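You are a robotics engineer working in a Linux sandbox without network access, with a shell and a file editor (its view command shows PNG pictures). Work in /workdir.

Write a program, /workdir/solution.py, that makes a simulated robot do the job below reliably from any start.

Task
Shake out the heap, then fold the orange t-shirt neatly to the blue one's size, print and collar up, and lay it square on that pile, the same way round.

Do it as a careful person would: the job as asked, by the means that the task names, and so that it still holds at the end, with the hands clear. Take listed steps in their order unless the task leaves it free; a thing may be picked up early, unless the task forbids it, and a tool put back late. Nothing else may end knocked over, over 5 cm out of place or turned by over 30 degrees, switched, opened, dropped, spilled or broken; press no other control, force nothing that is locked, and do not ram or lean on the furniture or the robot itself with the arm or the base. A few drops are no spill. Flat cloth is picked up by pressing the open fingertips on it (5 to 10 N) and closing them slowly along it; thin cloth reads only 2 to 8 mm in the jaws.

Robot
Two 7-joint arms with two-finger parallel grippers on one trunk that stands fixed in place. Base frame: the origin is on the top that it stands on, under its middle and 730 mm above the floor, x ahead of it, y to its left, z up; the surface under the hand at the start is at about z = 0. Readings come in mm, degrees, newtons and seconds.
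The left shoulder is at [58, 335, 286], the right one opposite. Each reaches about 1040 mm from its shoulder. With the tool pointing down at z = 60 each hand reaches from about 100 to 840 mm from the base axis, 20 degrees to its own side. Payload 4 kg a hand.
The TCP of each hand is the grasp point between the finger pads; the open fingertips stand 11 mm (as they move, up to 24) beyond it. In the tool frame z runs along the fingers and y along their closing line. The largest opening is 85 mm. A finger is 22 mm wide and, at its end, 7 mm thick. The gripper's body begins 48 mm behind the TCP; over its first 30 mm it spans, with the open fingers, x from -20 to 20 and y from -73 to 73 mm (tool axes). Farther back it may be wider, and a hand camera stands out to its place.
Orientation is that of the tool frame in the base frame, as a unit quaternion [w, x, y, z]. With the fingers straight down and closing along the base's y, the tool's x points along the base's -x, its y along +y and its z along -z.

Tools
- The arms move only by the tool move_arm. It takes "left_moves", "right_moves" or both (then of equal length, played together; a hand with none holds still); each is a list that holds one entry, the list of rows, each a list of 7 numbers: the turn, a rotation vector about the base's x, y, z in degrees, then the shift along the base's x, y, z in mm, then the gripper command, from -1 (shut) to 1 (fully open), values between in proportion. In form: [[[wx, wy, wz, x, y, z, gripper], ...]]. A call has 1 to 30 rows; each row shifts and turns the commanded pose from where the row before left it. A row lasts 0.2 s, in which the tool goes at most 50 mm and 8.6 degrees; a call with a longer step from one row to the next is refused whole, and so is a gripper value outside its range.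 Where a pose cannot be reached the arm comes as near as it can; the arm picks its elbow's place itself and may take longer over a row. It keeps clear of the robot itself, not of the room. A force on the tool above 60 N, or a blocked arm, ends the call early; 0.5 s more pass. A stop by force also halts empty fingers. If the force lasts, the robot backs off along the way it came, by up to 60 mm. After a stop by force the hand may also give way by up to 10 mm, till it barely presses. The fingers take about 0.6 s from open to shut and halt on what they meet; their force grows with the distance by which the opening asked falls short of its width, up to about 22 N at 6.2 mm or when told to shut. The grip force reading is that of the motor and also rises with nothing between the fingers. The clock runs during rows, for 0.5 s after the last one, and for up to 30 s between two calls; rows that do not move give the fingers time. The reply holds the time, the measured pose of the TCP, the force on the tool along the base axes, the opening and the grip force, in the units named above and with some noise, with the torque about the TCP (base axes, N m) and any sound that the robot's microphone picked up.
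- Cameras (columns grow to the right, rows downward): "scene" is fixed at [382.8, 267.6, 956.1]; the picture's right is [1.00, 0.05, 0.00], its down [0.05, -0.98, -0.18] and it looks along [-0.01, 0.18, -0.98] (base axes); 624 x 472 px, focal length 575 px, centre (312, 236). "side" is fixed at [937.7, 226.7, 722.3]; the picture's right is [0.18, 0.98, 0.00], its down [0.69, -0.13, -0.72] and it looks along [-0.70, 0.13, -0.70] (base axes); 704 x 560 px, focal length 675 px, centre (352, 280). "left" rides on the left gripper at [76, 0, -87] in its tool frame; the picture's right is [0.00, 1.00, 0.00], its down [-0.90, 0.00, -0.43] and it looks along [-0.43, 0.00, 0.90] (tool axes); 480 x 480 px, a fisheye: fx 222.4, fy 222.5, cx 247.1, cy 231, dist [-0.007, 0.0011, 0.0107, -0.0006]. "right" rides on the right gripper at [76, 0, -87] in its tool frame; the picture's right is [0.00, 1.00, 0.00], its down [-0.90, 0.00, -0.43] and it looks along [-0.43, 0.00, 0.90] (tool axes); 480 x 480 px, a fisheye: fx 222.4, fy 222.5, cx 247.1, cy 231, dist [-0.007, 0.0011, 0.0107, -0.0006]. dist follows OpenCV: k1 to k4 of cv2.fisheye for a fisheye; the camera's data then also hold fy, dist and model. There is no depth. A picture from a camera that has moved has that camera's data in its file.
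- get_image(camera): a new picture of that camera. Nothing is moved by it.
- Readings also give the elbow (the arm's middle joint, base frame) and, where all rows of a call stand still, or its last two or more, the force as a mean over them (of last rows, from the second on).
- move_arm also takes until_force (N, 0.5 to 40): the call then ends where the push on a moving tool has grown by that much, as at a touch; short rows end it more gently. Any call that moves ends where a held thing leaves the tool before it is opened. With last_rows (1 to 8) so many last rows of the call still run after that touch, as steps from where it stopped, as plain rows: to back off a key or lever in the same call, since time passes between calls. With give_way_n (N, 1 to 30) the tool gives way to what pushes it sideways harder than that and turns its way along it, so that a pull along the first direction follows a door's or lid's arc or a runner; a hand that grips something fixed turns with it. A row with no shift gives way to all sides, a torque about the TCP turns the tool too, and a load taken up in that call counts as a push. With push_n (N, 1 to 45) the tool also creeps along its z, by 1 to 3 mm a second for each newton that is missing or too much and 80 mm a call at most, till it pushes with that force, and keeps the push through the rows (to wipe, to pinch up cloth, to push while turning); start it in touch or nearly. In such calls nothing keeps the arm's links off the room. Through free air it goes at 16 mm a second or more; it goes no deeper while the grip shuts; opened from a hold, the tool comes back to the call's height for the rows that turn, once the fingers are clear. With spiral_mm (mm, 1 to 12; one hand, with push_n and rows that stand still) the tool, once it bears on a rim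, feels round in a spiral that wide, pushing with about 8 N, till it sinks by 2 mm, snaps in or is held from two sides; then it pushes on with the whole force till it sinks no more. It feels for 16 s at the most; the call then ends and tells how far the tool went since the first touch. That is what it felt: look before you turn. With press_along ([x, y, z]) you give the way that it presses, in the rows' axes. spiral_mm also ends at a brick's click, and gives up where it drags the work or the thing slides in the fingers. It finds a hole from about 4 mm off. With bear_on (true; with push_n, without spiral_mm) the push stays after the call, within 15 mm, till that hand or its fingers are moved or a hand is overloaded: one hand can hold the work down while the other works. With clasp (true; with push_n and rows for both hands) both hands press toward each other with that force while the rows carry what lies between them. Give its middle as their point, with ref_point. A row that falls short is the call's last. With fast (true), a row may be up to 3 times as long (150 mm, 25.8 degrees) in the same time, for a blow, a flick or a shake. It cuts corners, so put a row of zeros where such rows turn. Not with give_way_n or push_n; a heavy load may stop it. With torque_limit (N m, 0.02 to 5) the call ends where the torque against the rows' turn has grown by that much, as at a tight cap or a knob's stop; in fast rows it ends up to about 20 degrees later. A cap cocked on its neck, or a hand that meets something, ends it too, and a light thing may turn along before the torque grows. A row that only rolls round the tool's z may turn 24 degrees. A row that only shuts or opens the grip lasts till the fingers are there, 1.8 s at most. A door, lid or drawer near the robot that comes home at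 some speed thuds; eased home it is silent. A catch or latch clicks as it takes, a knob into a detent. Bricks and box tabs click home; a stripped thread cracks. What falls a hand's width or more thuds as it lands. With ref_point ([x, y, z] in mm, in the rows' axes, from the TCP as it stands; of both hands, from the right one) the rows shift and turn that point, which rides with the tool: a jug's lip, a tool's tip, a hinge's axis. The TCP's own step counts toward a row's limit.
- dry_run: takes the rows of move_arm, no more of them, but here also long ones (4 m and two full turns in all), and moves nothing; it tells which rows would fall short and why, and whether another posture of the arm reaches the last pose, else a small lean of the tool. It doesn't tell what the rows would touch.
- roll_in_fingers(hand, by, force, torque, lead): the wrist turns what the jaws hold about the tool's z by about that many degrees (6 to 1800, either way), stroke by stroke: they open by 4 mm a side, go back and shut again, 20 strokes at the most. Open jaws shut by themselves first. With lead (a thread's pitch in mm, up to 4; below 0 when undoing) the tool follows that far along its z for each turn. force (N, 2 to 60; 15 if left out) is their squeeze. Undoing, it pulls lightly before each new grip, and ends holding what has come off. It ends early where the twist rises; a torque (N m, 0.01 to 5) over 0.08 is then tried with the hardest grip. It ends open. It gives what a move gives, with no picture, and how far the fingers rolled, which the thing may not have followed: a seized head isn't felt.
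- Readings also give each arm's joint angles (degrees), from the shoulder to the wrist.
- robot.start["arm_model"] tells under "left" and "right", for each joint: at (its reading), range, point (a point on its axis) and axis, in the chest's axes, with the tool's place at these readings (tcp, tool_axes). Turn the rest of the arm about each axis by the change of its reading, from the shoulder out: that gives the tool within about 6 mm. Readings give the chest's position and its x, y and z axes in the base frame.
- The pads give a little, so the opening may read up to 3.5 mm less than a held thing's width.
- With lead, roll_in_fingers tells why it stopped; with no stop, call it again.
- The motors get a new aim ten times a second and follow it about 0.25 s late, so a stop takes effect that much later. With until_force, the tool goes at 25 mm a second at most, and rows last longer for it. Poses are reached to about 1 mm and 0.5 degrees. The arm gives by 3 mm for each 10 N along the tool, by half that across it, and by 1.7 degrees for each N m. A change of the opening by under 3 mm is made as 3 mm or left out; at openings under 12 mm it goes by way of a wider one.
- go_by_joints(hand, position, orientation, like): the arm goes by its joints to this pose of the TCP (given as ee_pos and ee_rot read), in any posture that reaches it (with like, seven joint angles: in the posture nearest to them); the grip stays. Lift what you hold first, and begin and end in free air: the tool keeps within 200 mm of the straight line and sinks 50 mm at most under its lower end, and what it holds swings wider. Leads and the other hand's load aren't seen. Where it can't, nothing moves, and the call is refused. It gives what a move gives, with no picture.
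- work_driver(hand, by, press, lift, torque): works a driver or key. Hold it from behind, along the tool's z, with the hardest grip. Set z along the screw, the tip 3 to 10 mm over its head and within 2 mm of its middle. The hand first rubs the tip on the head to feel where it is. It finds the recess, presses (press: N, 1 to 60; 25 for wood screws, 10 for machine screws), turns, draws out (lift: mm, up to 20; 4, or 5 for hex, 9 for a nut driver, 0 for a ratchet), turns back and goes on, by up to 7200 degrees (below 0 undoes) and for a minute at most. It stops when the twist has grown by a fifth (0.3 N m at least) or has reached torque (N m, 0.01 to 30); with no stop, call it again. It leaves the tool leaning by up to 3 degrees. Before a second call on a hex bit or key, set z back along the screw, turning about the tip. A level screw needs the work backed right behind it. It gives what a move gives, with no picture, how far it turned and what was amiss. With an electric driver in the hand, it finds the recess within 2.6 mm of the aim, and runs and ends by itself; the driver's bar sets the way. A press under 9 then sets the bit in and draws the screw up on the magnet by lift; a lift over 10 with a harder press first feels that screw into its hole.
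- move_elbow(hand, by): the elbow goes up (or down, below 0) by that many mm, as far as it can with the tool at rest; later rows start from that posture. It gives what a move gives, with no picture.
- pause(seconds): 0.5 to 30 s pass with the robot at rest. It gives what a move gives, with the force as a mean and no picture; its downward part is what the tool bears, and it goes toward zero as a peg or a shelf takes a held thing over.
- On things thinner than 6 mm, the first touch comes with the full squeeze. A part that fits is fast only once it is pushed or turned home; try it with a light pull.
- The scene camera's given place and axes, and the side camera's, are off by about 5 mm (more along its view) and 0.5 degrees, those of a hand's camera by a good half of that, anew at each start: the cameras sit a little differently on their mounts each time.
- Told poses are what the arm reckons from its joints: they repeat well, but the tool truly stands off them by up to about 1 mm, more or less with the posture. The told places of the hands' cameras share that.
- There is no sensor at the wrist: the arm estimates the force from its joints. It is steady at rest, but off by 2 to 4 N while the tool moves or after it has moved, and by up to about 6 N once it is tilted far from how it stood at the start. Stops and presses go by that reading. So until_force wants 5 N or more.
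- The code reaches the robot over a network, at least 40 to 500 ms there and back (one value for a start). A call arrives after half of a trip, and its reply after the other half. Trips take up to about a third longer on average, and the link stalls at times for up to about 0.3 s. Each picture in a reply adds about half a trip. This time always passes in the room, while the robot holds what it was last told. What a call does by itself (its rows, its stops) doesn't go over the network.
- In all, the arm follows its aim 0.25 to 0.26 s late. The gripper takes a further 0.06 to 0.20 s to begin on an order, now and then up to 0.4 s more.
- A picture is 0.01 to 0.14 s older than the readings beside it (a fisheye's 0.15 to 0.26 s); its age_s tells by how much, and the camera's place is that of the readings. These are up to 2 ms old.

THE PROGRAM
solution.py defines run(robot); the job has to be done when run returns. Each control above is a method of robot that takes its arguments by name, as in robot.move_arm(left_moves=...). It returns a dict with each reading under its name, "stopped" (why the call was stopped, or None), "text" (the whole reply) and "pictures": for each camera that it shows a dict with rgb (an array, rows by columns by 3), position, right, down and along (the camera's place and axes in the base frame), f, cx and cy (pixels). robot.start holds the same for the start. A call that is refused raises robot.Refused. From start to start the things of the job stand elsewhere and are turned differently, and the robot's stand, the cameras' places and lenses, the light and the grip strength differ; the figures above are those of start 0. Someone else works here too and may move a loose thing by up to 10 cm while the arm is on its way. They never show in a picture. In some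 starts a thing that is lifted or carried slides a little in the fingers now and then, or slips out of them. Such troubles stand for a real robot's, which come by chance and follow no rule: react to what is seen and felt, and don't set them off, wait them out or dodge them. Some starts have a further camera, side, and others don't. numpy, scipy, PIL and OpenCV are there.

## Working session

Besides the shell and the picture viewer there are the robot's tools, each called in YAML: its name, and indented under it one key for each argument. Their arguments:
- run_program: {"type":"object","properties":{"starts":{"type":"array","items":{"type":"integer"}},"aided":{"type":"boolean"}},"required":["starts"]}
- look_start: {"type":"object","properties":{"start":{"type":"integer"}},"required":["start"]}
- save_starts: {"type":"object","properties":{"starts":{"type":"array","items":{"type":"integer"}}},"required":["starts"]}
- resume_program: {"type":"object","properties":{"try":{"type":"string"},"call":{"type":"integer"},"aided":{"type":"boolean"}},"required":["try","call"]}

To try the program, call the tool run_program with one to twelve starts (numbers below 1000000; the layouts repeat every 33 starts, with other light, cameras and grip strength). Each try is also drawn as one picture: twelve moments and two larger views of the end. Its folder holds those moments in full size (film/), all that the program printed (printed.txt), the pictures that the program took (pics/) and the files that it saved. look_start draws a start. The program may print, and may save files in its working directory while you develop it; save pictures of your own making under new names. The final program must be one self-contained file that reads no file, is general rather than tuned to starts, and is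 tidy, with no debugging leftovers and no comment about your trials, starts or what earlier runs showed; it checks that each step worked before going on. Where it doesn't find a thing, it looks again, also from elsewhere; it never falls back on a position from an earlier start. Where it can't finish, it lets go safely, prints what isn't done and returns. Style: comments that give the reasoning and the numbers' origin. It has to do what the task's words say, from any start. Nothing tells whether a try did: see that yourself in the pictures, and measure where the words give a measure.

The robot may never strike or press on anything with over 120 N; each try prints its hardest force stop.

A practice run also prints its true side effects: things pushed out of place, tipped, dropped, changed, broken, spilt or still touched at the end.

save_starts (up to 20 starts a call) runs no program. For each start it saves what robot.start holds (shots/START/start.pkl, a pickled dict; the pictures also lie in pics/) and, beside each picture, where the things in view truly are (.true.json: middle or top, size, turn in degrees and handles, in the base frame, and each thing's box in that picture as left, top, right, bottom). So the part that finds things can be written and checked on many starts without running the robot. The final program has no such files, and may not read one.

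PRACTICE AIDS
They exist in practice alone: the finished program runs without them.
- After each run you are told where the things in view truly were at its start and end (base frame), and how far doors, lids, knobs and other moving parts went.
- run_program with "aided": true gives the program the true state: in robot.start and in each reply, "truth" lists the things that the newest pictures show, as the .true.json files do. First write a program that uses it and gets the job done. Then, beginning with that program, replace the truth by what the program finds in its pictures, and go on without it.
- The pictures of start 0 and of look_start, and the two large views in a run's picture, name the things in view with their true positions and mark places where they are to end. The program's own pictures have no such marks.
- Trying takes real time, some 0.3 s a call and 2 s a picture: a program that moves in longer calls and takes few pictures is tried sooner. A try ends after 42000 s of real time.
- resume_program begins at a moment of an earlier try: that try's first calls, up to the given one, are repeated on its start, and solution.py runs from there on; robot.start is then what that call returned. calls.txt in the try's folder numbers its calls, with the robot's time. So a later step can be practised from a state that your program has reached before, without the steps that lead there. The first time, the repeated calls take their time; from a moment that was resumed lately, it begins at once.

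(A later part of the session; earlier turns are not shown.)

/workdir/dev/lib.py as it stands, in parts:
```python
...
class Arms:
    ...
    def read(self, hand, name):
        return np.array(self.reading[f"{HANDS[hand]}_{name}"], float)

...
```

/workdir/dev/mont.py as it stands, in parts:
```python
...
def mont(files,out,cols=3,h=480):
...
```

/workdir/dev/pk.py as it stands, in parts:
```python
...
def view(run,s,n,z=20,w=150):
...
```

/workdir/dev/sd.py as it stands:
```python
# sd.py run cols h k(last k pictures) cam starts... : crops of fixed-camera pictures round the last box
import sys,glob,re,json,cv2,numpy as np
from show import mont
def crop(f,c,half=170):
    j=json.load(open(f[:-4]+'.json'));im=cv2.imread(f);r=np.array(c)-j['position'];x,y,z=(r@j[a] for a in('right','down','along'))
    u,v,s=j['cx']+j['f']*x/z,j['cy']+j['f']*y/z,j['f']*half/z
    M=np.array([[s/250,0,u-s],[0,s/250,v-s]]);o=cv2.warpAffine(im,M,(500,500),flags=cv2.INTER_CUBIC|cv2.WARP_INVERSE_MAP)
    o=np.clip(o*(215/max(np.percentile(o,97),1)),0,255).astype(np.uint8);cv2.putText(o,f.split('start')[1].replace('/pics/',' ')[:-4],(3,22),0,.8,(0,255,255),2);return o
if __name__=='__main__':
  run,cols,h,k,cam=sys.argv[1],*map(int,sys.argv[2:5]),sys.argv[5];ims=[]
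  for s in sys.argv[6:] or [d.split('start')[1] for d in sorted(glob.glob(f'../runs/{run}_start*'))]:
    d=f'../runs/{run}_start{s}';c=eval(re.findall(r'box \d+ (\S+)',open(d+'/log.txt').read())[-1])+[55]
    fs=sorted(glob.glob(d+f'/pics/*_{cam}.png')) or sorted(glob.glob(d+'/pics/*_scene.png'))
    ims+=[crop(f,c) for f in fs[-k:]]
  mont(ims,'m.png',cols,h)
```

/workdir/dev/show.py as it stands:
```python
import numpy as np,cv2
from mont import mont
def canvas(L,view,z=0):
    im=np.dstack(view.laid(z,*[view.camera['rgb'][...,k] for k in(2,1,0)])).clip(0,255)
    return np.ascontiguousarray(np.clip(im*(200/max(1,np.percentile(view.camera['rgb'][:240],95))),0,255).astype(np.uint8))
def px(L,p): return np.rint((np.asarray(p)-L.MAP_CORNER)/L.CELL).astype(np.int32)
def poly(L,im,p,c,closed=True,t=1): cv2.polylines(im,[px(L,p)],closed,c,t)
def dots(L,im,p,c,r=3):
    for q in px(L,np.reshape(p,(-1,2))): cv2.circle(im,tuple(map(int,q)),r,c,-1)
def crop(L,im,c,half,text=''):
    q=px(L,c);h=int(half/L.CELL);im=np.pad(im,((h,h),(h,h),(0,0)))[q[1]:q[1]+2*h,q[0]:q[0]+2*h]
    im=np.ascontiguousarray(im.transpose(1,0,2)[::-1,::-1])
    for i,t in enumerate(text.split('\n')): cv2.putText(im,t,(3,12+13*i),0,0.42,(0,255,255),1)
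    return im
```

run_program:
  starts: [412,413,414,415,416,417,418,419,420,421,422,423]
  aided: true

```text
start 412: the program crashed; ended at 335 s after 128 calls; force stops 0; side effects: none; picture: runs/025_start412/film.png
truly, at the start (base frame, mm): orange t-shirt middle [575.0, -11.0, 32.0], its own corners (two of the hem, then the upper outer ends) [[637.0, -18.0, 1.0], [584.0, -7.0, 2.0], [560.0, 95.0, 1.0], [615.0, -91.0, 1.0]], the middle of its top edge [489.0, 18.0, 4.0], 19% lying open; folded blue t-shirt middle [582.0, 212.0, 31.0], turned 76.0 degrees; folded green t-shirt middle [586.0, 221.0, 10.0], turned 73.0 degrees; iron middle [680.0, -600.0, 206.0], turned -180.0 degrees; linen napkin middle [218.0, -602.0, 131.0], its own corners [[385.0, -441.0, 132.0], [81.0, -437.0, 134.0], [64.0, -744.0, 131.0], [369.0, -748.0, 131.0]], 100% lying open
truly, at the end (base frame, mm): orange t-shirt middle [599.0, 205.0, 53.0], its own corners (two of the hem, then the upper outer ends) [[516.0, 212.0, 56.0], [528.0, 285.0, 52.0], [602.0, 205.0, 50.0], [533.0, 222.0, 52.0]], the middle of its top edge [488.0, 234.0, 43.0], 30% lying open; folded blue t-shirt middle [582.0, 212.0, 31.0], turned 76.0 degrees; folded green t-shirt middle [586.0, 221.0, 10.0], turned 73.0 degrees
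truly, parts that move: rear wheel turns from 0 (shut) to 360 (open) degrees: 0 at the start, 0 to 0 on the way, 0 at the end
Traceback (most recent call last):
  File "solution.py", line 1990, in run
    _logged(robot);raise RuntimeError("experiment build, not a solution")
                   ^^^^^^^^^^^^^^^^^^^^^^^^^^^^^^^^^^^^^^^^^^^^^^^^^^^^^^
RuntimeError: experiment build, not a solution

start 413: the program crashed; ended at 321 s after 123 calls; force stops 0; side effects: none; picture: runs/025_start413/film.png
truly, at the start (base frame, mm): orange t-shirt middle [446.0, 237.0, 32.0], its own corners (two of the hem, then the upper outer ends) [[479.0, 289.0, 1.0], [446.0, 246.0, 2.0], [344.0, 271.0, 1.0], [534.0, 237.0, 1.0]], the middle of its top edge [381.0, 172.0, 4.0], 20% lying open; folded blue t-shirt middle [316.0, 461.0, 31.0], turned 142.0 degrees; folded green t-shirt middle [312.0, 462.0, 10.0], turned 140.0 degrees
truly, at the end (base frame, mm): orange t-shirt middle [326.0, 466.0, 55.0], its own corners (two of the hem, then the upper outer ends) [[297.0, 400.0, 51.0], [263.0, 436.0, 52.0], [257.0, 466.0, 57.0], [370.0, 442.0, 50.0]], the middle of its top edge [266.0, 356.0, 43.0], 28% lying open; folded blue t-shirt middle [316.0, 459.0, 31.0], turned 142.0 degrees
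Traceback (most recent call last):
  File "solution.py", line 1990, in run
    _logged(robot);raise RuntimeError("experiment build, not a solution")
                   ^^^^^^^^^^^^^^^^^^^^^^^^^^^^^^^^^^^^^^^^^^^^^^^^^^^^^^
RuntimeError: experiment build, not a solution

start 414: the program crashed; ended at 699 s after 275 calls; force stops 0; side effects: none; picture: runs/025_start414/film.png
truly, at the start (base frame, mm): orange t-shirt middle [539.0, -37.0, 32.0], its own corners (two of the hem, then the upper outer ends) [[594.0, -10.0, 1.0], [544.0, -30.0, 2.0], [469.0, 45.0, 1.0], [615.0, -83.0, 1.0]], the middle of its top edge [450.0, -59.0, 4.0], 19% lying open; folded blue t-shirt middle [434.0, 218.0, 31.0], turned 94.0 degrees; folded green t-shirt middle [432.0, 224.0, 10.0], turned 92.0 degrees; iron heat dial middle [615.0, -600.0, 209.0], turned to 0.0 degrees (shut 0.0, open 270.0); iron middle [630.0, -600.0, 206.0], turned -180.0 degrees
truly, at the end (base frame, mm): orange t-shirt middle [452.0, 221.0, 54.0], its own corners (two of the hem, then the upper outer ends) [[379.0, 151.0, 52.0], [363.0, 240.0, 59.0], [399.0, 291.0, 51.0], [500.0, 117.0, 40.0]], the middle of its top edge [340.0, 206.0, 43.0], 29% lying open; folded blue t-shirt middle [434.0, 218.0, 31.0], turned 94.0 degrees; folded green t-shirt middle [432.0, 224.0, 10.0], turned 92.0 degrees
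truly, parts that move: iron heat dial turns from 0 (shut) to 270 (open) degrees: 0 at the start, 0 to 0 on the way, 0 at the end
Starting over: the folded shirt has a pleat.
Starting over: a move ended early (out of reach).
Starting over: a move ended early (out of reach).
Traceback (most recent call last):
  File "solution.py", line 1990, in run
    _logged(robot);raise RuntimeError("experiment build, not a solution")
                   ^^^^^^^^^^^^^^^^^^^^^^^^^^^^^^^^^^^^^^^^^^^^^^^^^^^^^^
RuntimeError: experiment build, not a solution

start 415: the program did not end by itself; ended at 308 s after 123 calls; force stops 0; side effects: none; picture: runs/025_start415/film.png
truly, at the start (base frame, mm): orange t-shirt middle [524.0, -539.0, 32.0], its own corners (two of the hem, then the upper outer ends) [[559.0, -590.0, 1.0], [532.0, -543.0, 2.0], [594.0, -458.0, 1.0], [490.0, -621.0, 1.0]], the middle of its top edge [488.0, -455.0, 4.0], 20% lying open; folded blue t-shirt middle [673.0, -215.0, 31.0], turned 42.0 degrees
truly, at the end (base frame, mm): orange t-shirt middle [681.0, -222.0, 54.0], its own corners (two of the hem, then the upper outer ends) [[620.0, -177.0, 58.0], [647.0, -152.0, 51.0], [715.0, -159.0, 60.0], [647.0, -278.0, 50.0]], the middle of its top edge [598.0, -137.0, 44.0], 26% lying open; folded blue t-shirt middle [673.0, -215.0, 31.0], turned 42.0 degrees; folded green t-shirt middle [682.0, -208.0, 10.0], turned 39.0 degrees

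start 416: the program crashed; ended at 887 s after 322 calls; force stops 0; side effects: none; picture: runs/025_start416/film.png
truly, at the start (base frame, mm): orange t-shirt middle [435.0, -88.0, 32.0], its own corners (two of the hem, then the upper outer ends) [[496.0, -77.0, 1.0], [442.0, -82.0, 2.0], [391.0, 10.0, 1.0], [495.0, -154.0, 1.0]], the middle of its top edge [343.0, -85.0, 4.0], 20% lying open; folded blue t-shirt middle [379.0, 193.0, 31.0], turned 83.0 degrees; folded green t-shirt middle [382.0, 208.0, 10.0], turned 80.0 degrees; iron heat dial middle [515.0, -600.0, 209.0], turned to 0.0 degrees (shut 0.0, open 270.0); iron middle [530.0, -600.0, 206.0], turned -180.0 degrees
truly, at the end (base frame, mm): orange t-shirt middle [399.0, 191.0, 54.0], its own corners (two of the hem, then the upper outer ends) [[315.0, 167.0, 51.0], [331.0, 248.0, 54.0], [368.0, 271.0, 52.0], [390.0, 143.0, 54.0]], the middle of its top edge [284.0, 207.0, 43.0], 30% lying open; folded blue t-shirt middle [381.0, 194.0, 31.0], turned 83.0 degrees; folded green t-shirt middle [383.0, 208.0, 10.0], turned 80.0 degrees
truly, parts that move: iron heat dial turns from 0 (shut) to 270 (open) degrees: 0 at the start, 0 to 0 on the way, 0 at the end
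Starting over: the fingers hold no cloth.
Starting over: the shirt is not folded to size.
Traceback (most recent call last):
  File "solution.py", line 1990, in run
    _logged(robot);raise RuntimeError("experiment build, not a solution")
                   ^^^^^^^^^^^^^^^^^^^^^^^^^^^^^^^^^^^^^^^^^^^^^^^^^^^^^^
RuntimeError: experiment build, not a solution

start 417: the program crashed; ended at 330 s after 133 calls; force stops 0; side effects: none; picture: runs/025_start417/film.png
truly, at the start (base frame, mm): orange t-shirt middle [552.0, -114.0, 32.0], its own corners (two of the hem, then the upper outer ends) [[614.0, -117.0, 1.0], [560.0, -109.0, 2.0], [532.0, -8.0, 1.0], [595.0, -191.0, 1.0]], the middle of its top edge [464.0, -89.0, 4.0], 20% lying open; folded blue t-shirt middle [569.0, 221.0, 31.0], turned 94.0 degrees; folded green t-shirt middle [568.0, 228.0, 10.0], turned 91.0 degrees
truly, at the end (base frame, mm): orange t-shirt middle [585.0, 217.0, 55.0], its own corners (two of the hem, then the upper outer ends) [[510.0, 210.0, 45.0], [507.0, 250.0, 50.0], [564.0, 208.0, 56.0], [587.0, 166.0, 54.0]], the middle of its top edge [471.0, 209.0, 43.0], 29% lying open; folded blue t-shirt middle [568.0, 221.0, 31.0], turned 94.0 degrees; folded green t-shirt middle [567.0, 228.0, 10.0], turned 91.0 degrees
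truly, parts that move: iron heat dial turns from 0 (shut) to 270 (open) degrees: 0 at the start, 0 to 0 on the way, 0 at the end; rear wheel turns from 0 (shut) to 360 (open) degrees: 0 at the start, 0 to 0 on the way, 0 at the end
Traceback (most recent call last):
  File "solution.py", line 1990, in run
    _logged(robot);raise RuntimeError("experiment build, not a solution")
                   ^^^^^^^^^^^^^^^^^^^^^^^^^^^^^^^^^^^^^^^^^^^^^^^^^^^^^^
RuntimeError: experiment build, not a solution

start 418: the program crashed; ended at 854 s after 274 calls; force stops 0; side effects: none; picture: runs/025_start418/film.png
truly, at the start (base frame, mm): orange t-shirt middle [524.0, 428.0, 32.0], its own corners (two of the hem, then the upper outer ends) [[558.0, 480.0, 1.0], [524.0, 438.0, 2.0], [422.0, 463.0, 1.0], [613.0, 427.0, 1.0]], the middle of its top edge [459.0, 364.0, 4.0], 19% lying open; folded blue t-shirt middle [285.0, 554.0, 31.0], turned 128.0 degrees; folded green t-shirt middle [276.0, 566.0, 10.0], turned 125.0 degrees; linen napkin middle [650.0, -272.0, 131.0], its own corners [[655.0, -40.0, 132.0], [437.0, -252.0, 134.0], [641.0, -481.0, 131.0], [860.0, -269.0, 131.0]], 100% lying open
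truly, at the end (base frame, mm): orange t-shirt middle [289.0, 556.0, 55.0], its own corners (two of the hem, then the upper outer ends) [[258.0, 499.0, 45.0], [246.0, 551.0, 51.0], [251.0, 601.0, 51.0], [262.0, 513.0, 51.0]], the middle of its top edge [191.0, 482.0, 43.0], 28% lying open; folded blue t-shirt middle [280.0, 550.0, 31.0], turned 128.0 degrees; folded green t-shirt middle [272.0, 562.0, 10.0], turned 125.0 degrees
Starting over: the fingers hold no cloth.
Traceback (most recent call last):
  File "solution.py", line 1990, in run
    _logged(robot);raise RuntimeError("experiment build, not a solution")
                   ^^^^^^^^^^^^^^^^^^^^^^^^^^^^^^^^^^^^^^^^^^^^^^^^^^^^^^
RuntimeError: experiment build, not a solution

start 419: the program crashed; ended at 717 s after 277 calls; force stops 0; side effects: none; picture: runs/025_start419/film.png
truly, at the start (base frame, mm): orange t-shirt middle [527.0, 333.0, 32.0], its own corners (two of the hem, then the upper outer ends) [[545.0, 392.0, 1.0], [525.0, 342.0, 2.0], [420.0, 338.0, 1.0], [613.0, 357.0, 1.0]], the middle of its top edge [483.0, 253.0, 4.0], 20% lying open; folded blue t-shirt middle [325.0, 499.0, 31.0], turned 150.0 degrees; folded green t-shirt middle [321.0, 499.0, 10.0], turned 148.0 degrees
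truly, at the end (base frame, mm): orange t-shirt middle [328.0, 504.0, 54.0], its own corners (two of the hem, then the upper outer ends) [[325.0, 435.0, 49.0], [259.0, 466.0, 50.0], [269.0, 501.0, 51.0], [404.0, 463.0, 59.0]], the middle of its top edge [273.0, 386.0, 42.0], 29% lying open; folded blue t-shirt middle [322.0, 493.0, 31.0], turned 151.0 degrees; folded green t-shirt middle [319.0, 493.0, 10.0], turned 148.0 degrees
Starting over: the shirt is not folded to size.
Traceback (most recent call last):
  File "solution.py", line 1990, in run
    _logged(robot);raise RuntimeError("experiment build, not a solution")
                   ^^^^^^^^^^^^^^^^^^^^^^^^^^^^^^^^^^^^^^^^^^^^^^^^^^^^^^
RuntimeError: experiment build, not a solution

start 420: the program crashed; ended at 388 s after 144 calls; force stops 0; side effects: none; picture: runs/025_start420/film.png
truly, at the start (base frame, mm): orange t-shirt middle [293.0, -495.0, 32.0], its own corners (two of the hem, then the upper outer ends) [[335.0, -541.0, 1.0], [302.0, -498.0, 2.0], [352.0, -405.0, 1.0], [270.0, -581.0, 1.0]], the middle of its top edge [247.0, -416.0, 4.0], 20% lying open; folded blue t-shirt middle [476.0, -270.0, 31.0], turned 79.0 degrees; folded green t-shirt middle [482.0, -260.0, 10.0], turned 77.0 degrees
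truly, at the end (base frame, mm): orange t-shirt middle [500.0, -271.0, 57.0], its own corners (two of the hem, then the upper outer ends) [[442.0, -276.0, 62.0], [435.0, -241.0, 56.0], [502.0, -226.0, 53.0], [437.0, -334.0, 57.0]], the middle of its top edge [392.0, -229.0, 43.0], 26% lying open; folded blue t-shirt middle [482.0, -272.0, 31.0], turned 80.0 degrees; folded green t-shirt middle [486.0, -263.0, 10.0], turned 80.0 degrees
truly, parts that move: rear wheel turns from 0 (shut) to 360 (open) degrees: 0 at the start, 0 to 0 on the way, 0 at the end
Traceback (most recent call last):
  File "solution.py", line 1990, in run
    _logged(robot);raise RuntimeError("experiment build, not a solution")
                   ^^^^^^^^^^^^^^^^^^^^^^^^^^^^^^^^^^^^^^^^^^^^^^^^^^^^^^
RuntimeError: experiment build, not a solution

start 421: the program crashed; ended at 335 s after 123 calls; force stops 0; side effects: none; picture: runs/025_start421/film.png
truly, at the start (base frame, mm): orange t-shirt middle [474.0, 251.0, 32.0], its own corners (two of the hem, then the upper outer ends) [[508.0, 302.0, 1.0], [474.0, 260.0, 2.0], [372.0, 287.0, 1.0], [562.0, 249.0, 1.0]], the middle of its top edge [407.0, 188.0, 4.0], 20% lying open; folded blue t-shirt middle [287.0, 497.0, 31.0], turned 135.0 degrees; folded green t-shirt middle [281.0, 505.0, 10.0], turned 132.0 degrees
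truly, at the end (base frame, mm): orange t-shirt middle [290.0, 503.0, 55.0], its own corners (two of the hem, then the upper outer ends) [[262.0, 438.0, 50.0], [225.0, 486.0, 52.0], [223.0, 517.0, 50.0], [327.0, 448.0, 58.0]], the middle of its top edge [203.0, 408.0, 41.0], 29% lying open; folded blue t-shirt middle [285.0, 495.0, 31.0], turned 135.0 degrees
Traceback (most recent call last):
  File "solution.py", line 1990, in run
    _logged(robot);raise RuntimeError("experiment build, not a solution")
                   ^^^^^^^^^^^^^^^^^^^^^^^^^^^^^^^^^^^^^^^^^^^^^^^^^^^^^^
RuntimeError: experiment build, not a solution

start 422: the program crashed; ended at 807 s after 292 calls; force stops 0; side effects: none; picture: runs/025_start422/film.png
truly, at the start (base frame, mm): orange t-shirt middle [580.0, 369.0, 32.0], its own corners (two of the hem, then the upper outer ends) [[615.0, 420.0, 1.0], [580.0, 379.0, 2.0], [479.0, 408.0, 1.0], [668.0, 366.0, 1.0]], the middle of its top edge [512.0, 307.0, 4.0], 20% lying open; folded blue t-shirt middle [279.0, 525.0, 31.0], turned 118.0 degrees; folded green t-shirt middle [278.0, 533.0, 10.0], turned 115.0 degrees; linen napkin middle [650.0, -272.0, 131.0], its own corners [[655.0, -40.0, 132.0], [437.0, -252.0, 134.0], [641.0, -481.0, 131.0], [860.0, -269.0, 131.0]], 100% lying open
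truly, at the end (base frame, mm): orange t-shirt middle [292.0, 535.0, 55.0], its own corners (two of the hem, then the upper outer ends) [[230.0, 473.0, 53.0], [204.0, 539.0, 53.0], [243.0, 629.0, 48.0], [270.0, 519.0, 47.0]], the middle of its top edge [197.0, 474.0, 43.0], 29% lying open; folded blue t-shirt middle [279.0, 525.0, 31.0], turned 118.0 degrees; folded green t-shirt middle [277.0, 533.0, 10.0], turned 115.0 degrees
Traceback (most recent call last):
  File "solution.py", line 1990, in run
    _logged(robot);raise RuntimeError("experiment build, not a solution")
                   ^^^^^^^^^^^^^^^^^^^^^^^^^^^^^^^^^^^^^^^^^^^^^^^^^^^^^^
RuntimeError: experiment build, not a solution

start 423: the program crashed; ended at 604 s after 198 calls; force stops 0; side effects: none; picture: runs/025_start423/film.png
truly, at the start (base frame, mm): orange t-shirt middle [601.0, 377.0, 32.0], its own corners (two of the hem, then the upper outer ends) [[641.0, 425.0, 1.0], [603.0, 386.0, 2.0], [504.0, 424.0, 1.0], [689.0, 366.0, 1.0]], the middle of its top edge [529.0, 321.0, 4.0], 20% lying open; folded blue t-shirt middle [377.0, 584.0, 31.0], turned 152.0 degrees; folded green t-shirt middle [373.0, 585.0, 10.0], turned 149.0 degrees
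truly, at the end (base frame, mm): orange t-shirt middle [380.0, 586.0, 55.0], its own corners (two of the hem, then the upper outer ends) [[350.0, 512.0, 50.0], [292.0, 545.0, 54.0], [313.0, 587.0, 51.0], [403.0, 569.0, 51.0]], the middle of its top edge [339.0, 481.0, 43.0], 27% lying open; folded blue t-shirt middle [375.0, 581.0, 31.0], turned 152.0 degrees; folded green t-shirt middle [372.0, 582.0, 10.0], turned 149.0 degrees
Traceback (most recent call last):
  File "solution.py", line 1990, in run
    _logged(robot);raise RuntimeError("experiment build, not a solution")
                   ^^^^^^^^^^^^^^^^^^^^^^^^^^^^^^^^^^^^^^^^^^^^^^^^^^^^^^
RuntimeError: experiment build, not a solution
```

```bash
cd /workdir; for d in runs/025_start*; do echo "${d#runs/025_start}: $(grep "^plan fold \|^plan draw_home\|^plan smooth\|^rough\|^RESULT\|^SETBACK\|^HALT\|^END\|Error" $d/log.txt | grep -v "no room for the next" | sed 's/^plan //; s/ [0-9]*\/[0-9]*$//; s/^rough [0-9]* /r/; s/ print [0-9]*$//; s/^END t \([0-9]*\).*top_z.: \([0-9]*\).*/END \1 top \2/; s/SETBACK/!/' | uniq | cut -c1-90 | tr '\n' ';')"; done
```

```text
412: fold [6];r3.19;draw_home [2];r3.06;r3.05;RESULT misfit 10 off [1,-6] turn -0 [209,219] out 4 full 0.96;END 334 top ;
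413: fold [9];r3.19;r3.97;draw_home [0];r3.45;r3.49;RESULT misfit 7 off [0,0] turn -0 [172,228] out 4 full 0.95;END 318 top ;
414: fold [6];r5.55;! the folded shirt has a pleat;! a move ended early (out of reach);fold [0];r4.57;r4.67;draw_home [2];r3.51;r3.44;RESULT misfit 13 off [1,-4] turn -3 [201,216] out 7 full 0.94;END 697 top ;
415: fold [1];r3.57;r4.14;draw_home [1];r4.55;smooth [1];r5.26;smooth [1];
416: ! the fingers hold no cloth;fold [8];r4.45;r4.38;draw_home [2];! the shirt is not folded to size;fold [3];r3.93;r5.16;draw_home [2];r3.39;r3.45;RESULT misfit 10 off [-2,-3] turn 2 [204,220] out 5 full 0.94;END 884 top ;
417: fold [6];r3.25;draw_home [2];r2.96;r2.98;RESULT misfit 12 off [-2,-5] turn -1 [204,214] out 7 full 0.95;END 328 top ;
418: fold [6];! the fingers hold no cloth;fold [0];r3.45;r3.24;draw_home [0];r3.24;r3.23;RESULT misfit 14 off [-2,8] turn 2 [187,233] out 3 full 0.96;END 851 top ;
419: fold [6];r4.08;! the shirt is not folded to size;fold [1];r2.89;r3.90;draw_home [0];r3.33;r3.29;RESULT misfit 15 off [4,6] turn -3 [181,238] out 3 full 0.96;END 716 top ;
420: fold [5];r3.82;r3.84;draw_home [1];r3.03;RESULT misfit 13 off [2,-4] turn -1 [174,218] out 4 full 0.96;r3.85;END 385 top ;
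421: fold [9];r3.48;r3.97;draw_home [0];r3.09;r3.06;RESULT misfit 14 off [5,6] turn -3 [182,236] out 6 full 0.96;END 331 top ;
422: fold [6];r2.94;r3.31;draw_home [6];r2.65;r2.68;RESULT misfit 16 off [1,-6] turn 4 [203,220] out 6 full 0.94;END 806 top ;
423: fold [1];r3.97;r3.91;draw_home [0];r3.37;r3.34;RESULT misfit 8 off [-2,4] turn -0 [180,220] out 4 full 0.96;END 602 top ;
```

```bash
cd /workdir; grep -v "#q\|^pile\|^plan look" runs/025_start415/log.txt | tail -22 | cut -c1-210; cat runs/025_start415/printed.txt | tail -5; tail -4 runs/025_start415/calls.txt; ls -l --time-style=full-iso runs/025_start415/log.txt runs/025_start415/calls.txt runs/025_start415/film.png runs/025_start413/log.txt runs/025_start416/log.txt | cut -c28-; for d in runs/025_start*; do echo -n "${d#runs/025_start}:$(grep -o "real [0-9]*" $d/log.txt | tail -1)/top$(grep -o "top_z': [0-9]*" $d/log.txt | tail -2 | head -1| cut -c8-) "; done
```

```text
108 find_orange.look [2] t 283.2 real 2403 | [606,-45] z394.9 F[0,1,0] w44.8 | [598,-226] z401.4 F[0,0,1] w45.6 
    #T [[617,-176,59],[646,-152,50],[714,-161,59],[647,-277,50]] [597,-135,43] {'top_z': 77.0, 'lies_open': 0.26}
box 110 [673,-211] 133 [169,227] out 4 full 0.96
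rough 112 4.55 print 5548
plan smooth [1] 0/0
113 smooth.touch_down [11] t 287.9 real 2409 | [400,491] z386.3 F[0,0,1] w44.8 | [655,-190] z118.9 F[-2,-1,2] w25.1 
    #T [[617,-176,59],[646,-152,50],[714,-161,59],[647,-277,50]] [597,-135,43] {'top_z': 77.0, 'lies_open': 0.26}
114 smooth.touch_down [10] t 290.6 real 2435 | [400,491] z386.4 F[0,0,0] w44.8 | [655,-190] z73.6 F[-3,-2,6] w25.1 
    #T [[623,-175,57],[646,-152,47],[713,-161,59],[648,-276,50]] [598,-134,47] {'top_z': 76.0, 'lies_open': 0.26}
115 stack.smooth [9] t 293.2 real 2491 | [400,491] z386.3 F[0,0,0] w44.8 | [655,-191] z156.1 F[-1,0,0] w85.1 
    #T [[620,-177,58],[647,-152,50],[715,-159,60],[647,-277,50]] [598,-137,43] {'top_z': 77.0, 'lies_open': 0.26}
116 find_orange.look [8] t 296.8 real 2497 | [606,-44] z395.6 F[-1,1,2] w44.8 | [597,-226] z401.5 F[0,0,0] w45.2 
    #T [[620,-177,58],[647,-152,50],[715,-159,60],[647,-277,50]] [598,-137,43] {'top_z': 77.0, 'lies_open': 0.26}
box 118 [673,-212] 133 [173,225] out 3 full 0.95
rough 120 5.26 print 5664
plan smooth [1] 0/0
121 smooth.touch_down [11] t 302.4 real 2504 | [400,491] z386.0 F[0,0,2] w44.8 | [696,-236] z118.6 F[-1,0,2] w25.1 
    #T [[620,-177,58],[647,-152,50],[715,-159,60],[647,-277,50]] [598,-137,43] {'top_z': 77.0, 'lies_open': 0.26}
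122 smooth.touch_down [10] t 305.1 real 2535 | [400,491] z386.0 F[0,0,1] w44.8 | [697,-236] z74.2 F[-1,-1,7] w25.5 
    #T [[621,-176,58],[647,-152,50],[715,-160,59],[648,-277,50]] [598,-137,43] {'top_z': 77.0, 'lies_open': 0.26}
123 stack.smooth [9] t 307.6 real 2588 | [400,491] z385.9 F[1,0,2] w44.8 | [696,-237] z155.6 F[-1,0,1] w85.1 
    #T [[620,-177,58],[647,-152,51],[715,-159,60],[647,-278,50]] [598,-137,44] {'top_z': 77.0, 'lies_open': 0.26}
120 298.4 s get_image
121 302.4 s move_arm
122 305.1 s move_arm
123 307.6 s move_arm
24511 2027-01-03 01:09:37.160977662 +0000 runs/025_start413/log.txt
 2503 1970-01-01 00:00:00.000000000 +0000 runs/025_start415/calls.txt
32754 1970-01-01 00:00:00.000000000 +0000 runs/025_start415/film.png
24450 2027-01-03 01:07:29.105279870 +0000 runs/025_start415/log.txt
71013 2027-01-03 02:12:08.619918213 +0000 runs/025_start416/log.txt
412:real 3014/top 76 413:real 2731/top 79 414:real 5509/top 82 415:real 2588/top 77 416:real 6481/top 86 417:real 2994/top 76 418:real 5748/top 81 419:real 5472/top 77 420:real 3043/top 90 421:real 2843/top 77 422:real 6595/top 79 423:real 4104/top 79 
```

```bash
cd /workdir/dev; cat > fin.py <<'E'
# fin.py run cols h [starts]: last hand view and last side view of each try
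import sys,re,glob
from pk import *
from sd import crop
run=sys.argv[1];ims=[]
for s in sys.argv[4:] or [d.split('start')[1] for d in sorted(glob.glob(f'../runs/{run}_start*'))]:
    d=f'../runs/{run}_start{s}';log=open(d+'/log.txt').read();n,c=re.findall(r'box (\d+) (\S+)',log)[-1]
    f=(sorted(glob.glob(d+'/pics/*_side.png')) or sorted(glob.glob(d+'/pics/*_scene.png')))[-1]
    ims+=[view(run,s,n,58),cv2.resize(crop(f,eval(c)+[55]),(600,600))]
mont(ims,'m.png',int(sys.argv[2]),int(sys.argv[3]))
E
OMP_NUM_THREADS=1 python3 fin.py 025 6 310
```

```text
(no output)
```

View /workdir/dev/m.png

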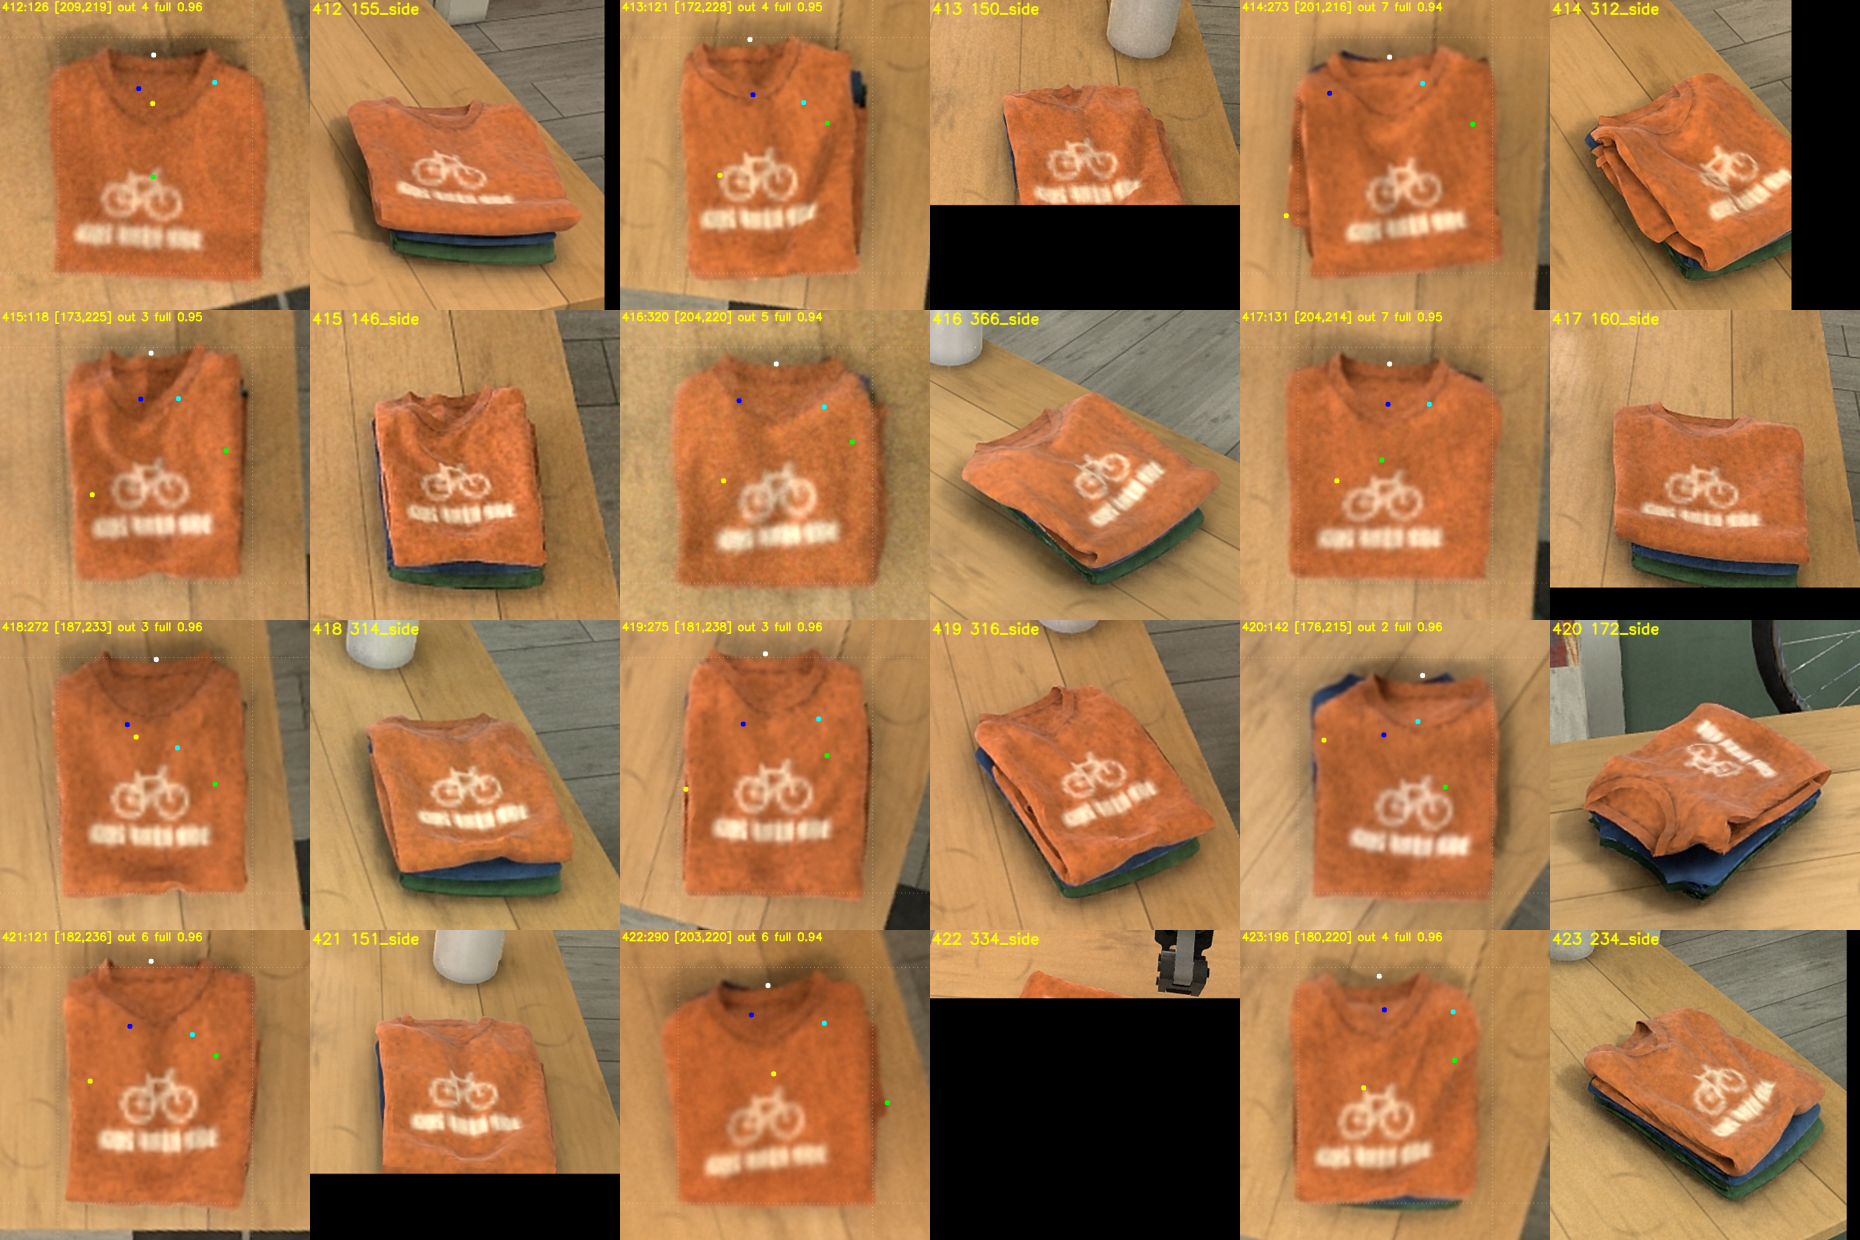

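```bash
cd /workdir; sed -n '/def room_along/,$p' src/d_scene.py; grep -n "def least_strain" -A8 src/f_job.py
```

```text
    def room_along(self, shape, routes):
        """The least room round a shape that slides along routes [route, step, (x, y, bearing)]."""
        shares = np.linspace(0, 1, 13)[:, None, None, None]
        stands = (routes[:, :-1] + shares * np.diff(routes, axis=1))[..., None, :]
        return lookup(self.lane, placed(shape, stands[..., XY], toward(stands[..., 2]))).min((0, 2, 3))

    def least_room(self, shape, start):
        """The room that a sliding shape has to keep, unless it has less to begin with."""
        return min(22, lookup(self.lane, placed(shape, start[XY], toward(start[2]))).min() - 5)

    def routes(self, shape, start, goals, costs):
        """Free routes on which a shape slides from start to one of the goals, each (x, y, bearing), and their costs.

        A route may also end at its corner, since one hand can't always go the whole way.
        """
        least = self.least_room(shape, start)
        best = np.argsort(costs + 1e6 * (self.room_along(shape, track(goals, goals)) <= least))[:12]
        goals, costs = np.tile(goals[best], (2, 1)), np.tile(costs[best], 2)
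        goals[:, 2] = start[2] + (goals[:, 2] - start[2]) % 360 - np.repeat((0, 360), len(best))
        detours = np.vstack([[0, 0], *(radius * toward(np.arange(0, 360, 45)) for radius in (60, 130, 220))])
        corners = np.array([start + (goals - start) * (along, along, turned) + [*detour, 0]
                            for detour, along, turned in itertools.product(detours, (0, 0.5), (0, 0.5, 1))])
        routes = track(start, corners, goals).reshape(-1, 3, 3)
        legs = length(np.diff(routes, axis=1) / (100, 100, 30))
        room = self.room_along(shape, routes)
        costs = np.tile(costs, len(corners)) + legs.sum(1) + excess(50 - room, 0, 10)
        free = np.flatnonzero(room > least)
        if not len(free):
            raise NoRoom("there is no free way to slide the shirt")
        best = free[costs[free].argsort()[:300]]
        return np.concatenate([routes[best], routes[best][:, [0, 1, 1]]]), np.r_[costs[best], costs[best] + 8 + legs[best, 1]]

    def snagging(self, left, right):
        """A cost for cloth that hangs between points [..., step, xy] and comes near the board or a column."""
        points = left[..., None, :] + (right - left)[..., None, :] * np.linspace(0, 1, 9)[:, None]
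        return excess(25 - lookup(self.air, points), 0, 12).max((-1, -2))

    def sites(self, shape, count, margin=20):
        """The roomiest places for a shape near the arms' middle, as origins and axes."""
        grid = MIDDLE + np.array(list(itertools.product(range(-240, 241, 15), range(-360, 361, 15))))
        found = []
        for axis in toward(np.arange(0, 360, 15)):
            origins = grid - placed(np.mean(shape, 0), 0, axis)
            cost = self.crowding(placed(shape, origins[:, None], axis), margin) + (length(grid - MIDDLE) / 200) ** 2
            for _ in range(count):
                best = cost.argmin()
                found.append([*origins[best], *axis, cost[best]])
                cost[length(grid - grid[best]) < 40] = np.inf
        found = np.array(found)
        found = found[found[:, 4] <= max(found[:, 4].min() + 30, np.sort(found[:, 4])[len(found) // 4])]
        return found[:, :2], found[:, 2:4]

    def good_sites(self, shape, margin, cost_at, origins, axes):
        """Origins and axes for a shape round those where cost_at(origins, axes) is least, and how crowded they are.

        Room is scarce, so the best of a coarse set of sites are shifted and turned a little, again and again.
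        """
        nudges = np.array([(0, 0, 0), *np.eye(3), *-np.eye(3), *itertools.product((-0.7, 0.7), repeat=3)])
        for step in (36, 20, 10, None):
            crowding = self.crowding(placed(shape, origins[:, None], axes[:, None]), margin)
            if step is None:
                return origins, axes, crowding
            cost, best = cost_at(origins, axes) + crowding, []
            for _ in range(6):  # the best, but not all alike
                best.append(cost.argmin())
                cost[length(origins - origins[best[-1]]) + 3 * angle_between(axes, axes[best[-1]]) < 2 * step] = np.inf
            origins = (origins[best, None] + step * nudges[:, XY]).reshape(-1, 2)
            axes = toward((bearing(axes[best, None]) + step / 4 * nudges[:, 2]).ravel())

    def best_site(self, shape, margin, plans_at):
        """The best plan that lays out a shape, and its axis; plans_at gives plans [choice, site] and extra costs."""
        def brushing(origins, axes):
            """Cloth never trails quite as planned, and what brushes along the pile turns the top shirt."""
            return excess(45 - lookup(self.things, placed(shape, origins[:, None], axes[:, None])).clip(0), 0, 22).max(-1)

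        def cost_at(origins, axes):
            plans, extra = plans_at(origins, axes)
            cost = self.arms.rated(plans)[1]
            return (cost + extra + 100 * excess(cost, MOST_STRAIN - 2, 1)).min(0) + brushing(origins, axes)

        origins, axes, crowding = self.good_sites(shape, margin, cost_at, *self.sites(shape, 8, margin))
        plans, extra = plans_at(origins, axes)
        plan, (_, site) = self.arms.easiest(plans, extra + crowding + brushing(origins, axes))
        return plan, axes[site]


302:    def least_strain(self, plans, extra=0.0):
303-        """The strain of the easiest of plans [choice, site] at each site."""
304-        return (self.arms.rated(plans[..., KEY_STEPS, :])[1] + self.cramped(plans) + extra).min(0)
305-
306-    def side_strain(self, origins, axes, side):
307-        hem, cuff = (flap_track(origins, axes, side, self.pile.size[0] / 2, point, point)
308-                     for point in ((HEM_CORNER[0] + 10, 10), CUFF_TOP))
309-        in_turn = np.maximum(self.least_strain(alone(hem)), self.least_strain(alone(cuff)))
310-        return np.minimum(self.least_strain(either_way(hem, cuff)), in_turn + ONE_HANDED)
```

```bash
cd /workdir; sed -n '/def spread_heap/,/def shake_out/p' src/f_job.py
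```

```text
    def spread_heap(self, cloth):
        """Find two far corners of the cloth by trailing it out, and spread it by them."""
        tips, outward, bluntness = cloth.tips()
        # A sharp tip far from the middle is the likeliest to be a corner of the shirt.
        far = length(tips - cloth.centre)
        hand, tip, outward = self.trail_out(tips, outward, 60 * bluntness - 50 * far / far.max())
        # From a sleeve or a hem corner the far tip is 470 mm or more away.
        if length(tip - self.arms.aim[hand, XY]) < 440:
            self.let_go()
            hand, tip, outward = self.trail_out(tip[None], outward[None])
        return self.spread(both(hand, self.arms.aim[hand], tip_tracks(tip, outward)), SKEW_COSTS)

    def spread_again(self, cloth, held, way, repeats):
        """Held by a sleeve and a hem corner, the shirt trails its other sleeve farthest.

        That sleeve lies nearer to the hem corner, so the farther of the two is the first sleeve.
        If that leads nowhere, it was the collar, and the other two corners are the hem's.
        """
        tips, outward, _ = cloth.tips()
        trailing = (tips @ way).argmin()
        nearer, farther = held[length(held - tips[trailing]).argsort()]
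        first = length(tips - (nearer if repeats % 4 == 3 else farther)).argmin()
        one, other = (tip_tracks(tips[k], outward[k]) for k in sorted((trailing, first), key=lambda k: -tips[k, 1]))
        crossed = np.array([0, 1])[:, None, None]
        return self.spread(either_way(one[:, None], other), np.add.outer(SKEW_COSTS, SKEW_COSTS) + crossed)

    def least_strain(self, plans, extra=0.0):
        """The strain of the easiest of plans [choice, site] at each site."""
        return (self.arms.rated(plans[..., KEY_STEPS, :])[1] + self.cramped(plans) + extra).min(0)

    def side_strain(self, origins, axes, side):
        hem, cuff = (flap_track(origins, axes, side, self.pile.size[0] / 2, point, point)
                     for point in ((HEM_CORNER[0] + 10, 10), CUFF_TOP))
        in_turn = np.maximum(self.least_strain(alone(hem)), self.least_strain(alone(cuff)))
        return np.minimum(self.least_strain(either_way(hem, cuff)), in_turn + ONE_HANDED)

    def folding_strain(self, origins, axes):
        """How awkward the three folds are for shirts that lie at these places.

        The stiffer the folds have made the shirt, the better it slides to where
        there is room; so the strain of the later ones counts less.
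        """
        def eased(cost, scale):
            return scale * np.log1p(cost / scale)

        first, second = np.sort([self.side_strain(origins, axes, side) for side in (1, -1)], 0)
        width, packet_length = self.pile.size
        last = self.least_strain(cross_fold_plans(origins + axes * SHIRT_LENGTH, -axes, width / 2, packet_length))
        return eased(2 * first, 25) + eased(second, 3) + eased(last, 3)

    def lay_by_hem(self, cloth, corners, inward):
        """Take the hem by its corners and lay the shirt flat, print down, where it can be folded."""
        pinches = either_way(hem_track(*corners, inward), hem_track(*corners[::-1], inward))
        if (self.arms.rated(pinches)[1] + self.cramped(pinches)).min() > MOST_STRAIN - 2:
            cloth.origin, cloth.axis = corners.mean(0), inward
            self.make_room(cloth, pinches)
            return None, None
        # The same face stays up if each hand keeps to its side of the shirt's axis.
        sides = np.sign((pinches[:, 0, SHUT, XY] - pinches[:, 1, SHUT, XY]) @ right_of(inward)) * (-1 if cloth.print_up else 1)
        span = 2 * (HEM_CORNER[0] - CORNER_INSET)

        def plans_at(origins, axes):
            plans = [pair_plans(grips, origins + axes * BITE, -axes, side * right_of(axes), span, HANG_BY_HEM, wipe)
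                     for wipe in (WIPE, 15) for grips, side in zip(pinches, sides)]
            hanging = [placed([(side * CUFF_LOW[0], SHIRT_LENGTH + DRAG)], origins[:, None], axes[:, None]) for side in (1, -1)]
            cost = self.folding_strain(origins, axes) + self.scene.snagging(*hanging)
            cost = cost + excess(80 - length((origins + axes * SHIRT_LENGTH)[:, None] - self.laid), 0, 30).sum(-1)
            if not cloth.print_up:  # it may only be covered, and then the hem has to be taken once more
                ends = [placed((side * (HEM_CORNER[0] + 5), -15), origins, axes) for side in (1, -1)]
                again = either_way(hem_track(*ends, axes), hem_track(*ends[::-1], axes))
                cost = cost + (self.arms.rated(again)[1].min(0) - 4).clip(0, 8)
            return np.array(plans), np.add.outer((0, 0, 5, 5), cost)

        plan, axis = self.scene.best_site(SHIRT_POINTS, SHIRT_MARGINS, plans_at)
        self.laid = np.vstack([self.laid, plan[:, LAID, XY].mean(0) + axis * HANG_BY_HEM])
        self.lay_out(plan, -axis, length(plan[0, HANGING, XY] - plan[1, HANGING, XY]))
        return None, axis

    def shake_out(self):
```

```bash
cd /workdir/dev; cat > tb.py <<'E'
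import re,glob,sys
for d in sorted(glob.glob(f'../runs/{sys.argv[1]}_start*')):
    log=open(d+'/log.txt').read()
    for m in re.finditer(r'plan fold \[',log):
        pre=log[log.rindex('\ncloth ',0,m.start()):m.start()];sides=re.findall(r'plan fold_side \[(\d)',pre);strip=re.findall(r'box \d+ \S+ \S+ (\S+)',pre)[-1]
        b=re.split(r'\ncloth ',log[m.end():])[0];o=[]
        for l in b.split('\n'):
            if l.startswith('box'): o.append(l.split()[4]+'o'+l.split()[6])
            elif l.startswith(('plan stack [','plan draw_home','plan smooth','plan slide')): o.append(l.split()[1][:5]+l.split()[2])
            elif l.startswith('SETBACK') and 'no room' not in l: o.append('!'+l[8:40])
            elif l.startswith('RESULT'): o.append(l.split()[4])
        o=[x for k,x in enumerate(o) if not(x[0]=='[' and k and o[k-1][0]=='[' and 'o' in x and k+1<len(o) and 'o' in o[k+1] and o[k+1][0]=='[')]
        print(d[-3:],''.join(sides),strip,*o)
E
python3 tb.py 025; for s in 414 416 418 419 422 423; do echo "== $s: $(grep "^cloth\|^SETBACK\|^plan make_room\|^push\|^plan fold \[" ../runs/025_start$s/log.txt | grep -v "no room for the next" | awk '/^cloth/{printf "%s:%.2f%s%s ",$2,$4,($6=="True"?"F":""),($8=="True"?"u":"");next} /^SETBACK/{printf "!%s ",$3 $4 $5;next} {printf "%s ",$2}')"; done
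```

```text
412 33 [190,433] [180,215]o1 [176,216]o1 stack[0,0] [205,199]o5 draw_[2] [208,219]o4 [209,219]o4 [1,-6]
413 310 [167,425] [174,214]o1 [173,213]o1 slide[1,0] [168,232]o5 [173,212]o2 stack[0,0] [174,198]o3 draw_[0] [172,229]o3 [172,228]o4 [0,0]
414 210 [186,423] [172,211]o2 [190,212]o5 !the folded shirt has a pleat [174,211]o4
414 33 [184,417] [173,210]o3 [172,213]o2 stack[0,2] slide[0,0] [179,208]o1 [172,213]o2 stack[0,1] [200,205]o9 draw_[2] [203,215]o7 [201,216]o7 [1,-4]
415 33 [170,429] [175,213]o2 [175,212]o2 slide[1,0] [175,213]o1 [176,213]o1 stack[0,1] [169,202]o2 draw_[1] [168,227]o4 [169,227]o4 smoot[1] [173,225]o3 smoot[1]
416 200 [190,427] [181,213]o2 [175,214]o2 slide[0,0] [176,217]o3 [175,214]o2 stack[0,1] [198,189]o3 draw_[2] [198,195]o5 [198,196]o5 !the shirt is not folded to size
416 33 [191,429] [177,217]o3 [175,214]o1 slide[1,0] [187,216]o1 [175,214]o1 stack[0,1] [198,189]o2 draw_[2] [202,220]o6 [204,220]o5 [-2,-3]
417 33 [184,427] [175,210]o3 [174,212]o2 stack[0,6] [199,189]o4 draw_[2] [201,214]o9 [204,214]o7 [-2,-5]
418 300 [192,434] !the fingers hold no cloth [180,214]o1
418 211 [189,428] [179,217]o1 [177,217]o1 stack[0,16] slide[1,0] [191,219]o4 [177,216]o1 stack[1,0] [191,196]o3 draw_[0] [187,233]o3 [187,233]o3 [-2,8]
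419 33 [179,433] [175,218]o1 [175,215]o2 slide[1,0] [174,218]o2 [188,220]o16 !the shirt is not folded to size [174,217]o3
419 310 [177,429] [177,215]o1 [174,215]o2 slide[1,0] [170,218]o5 [175,215]o2 stack[1,0] [184,203]o2 draw_[0] [180,239]o3 [181,238]o3 [4,6]
420 211 [173,427] [179,230]o4 [181,220]o6 slide[0,1] [172,227]o4 [181,220]o6 stack[0,4] [177,199]o5 draw_[1] [174,218]o3 [174,218]o4 [2,-4] [176,215]o2
421 300 [179,429] [177,217]o0 [176,214]o1 slide[1,0] [179,223]o0 [176,214]o1 stack[1,0] [184,201]o5 draw_[0] [181,236]o5 [182,236]o6 [5,6]
422 300 [183,432] [178,212]o1 [175,213]o2 slide[1,0] [190,224]o2 [175,214]o1 stack[0,10] [198,197]o6 draw_[6] [203,220]o6 [203,220]o6 [1,-6]
423 310 [176,425] [175,216]o1 [175,216]o1 slide[1,0] [177,218]o3 [175,216]o1 stack[3,0] [185,204]o3 draw_[0] [181,220]o4 [180,220]o4 [-2,4]
== 414: 9:0.18 18:0.35 29:0.63 42:0.69 54:0.90Fu 67:0.91F make_room fold !foldedshirthas 117:0.27u !moveendedearly 129:0.16u !moveendedearly 140:0.16u 148:0.38u 157:0.37 169:0.52 183:0.72 196:0.90F fold 
== 416: 9:0.19u 17:0.38u 30:0.64 !fingersholdno 38:0.64 47:0.37u 59:0.69u 71:0.90u 84:0.92F fold !shirtisnot 165:0.30u 174:0.18 182:0.29 191:0.35u 203:0.66 217:0.89 229:0.89F make_room make_room fold 
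== 418: 10:0.19u 18:0.37u 29:0.66 42:0.70 52:0.92Fu 63:0.93 make_room 69:0.92 81:0.93F fold !fingersholdno 112:0.53 120:0.44 129:0.45 141:0.68 154:0.71 165:0.94Fu 176:0.91 186:0.89F make_room fold 
== 419: 8:0.19u 16:0.37 28:0.63 41:0.68 52:0.91Fu 63:0.94F fold !shirtisnot 105:0.28u 113:0.40u 122:0.47 135:0.53u 147:0.68 162:0.53u 176:0.70 188:0.91F make_room fold 
== 422: 8:0.19u 16:0.39 27:0.64 35:0.42 48:0.49 61:0.40u 74:0.23 87:0.64 make_room 94:0.66 105:0.81 113:0.33 125:0.49 135:0.93 143:0.39 155:0.62 168:0.70 179:0.92Fu 191:0.91 make_room 197:0.91 208:0.91F fold 
== 423: 8:0.19 16:0.38u 27:0.64 35:0.34 47:0.61 59:0.88 72:0.88 make_room 79:0.89 91:0.87 104:0.89F make_room fold 
```

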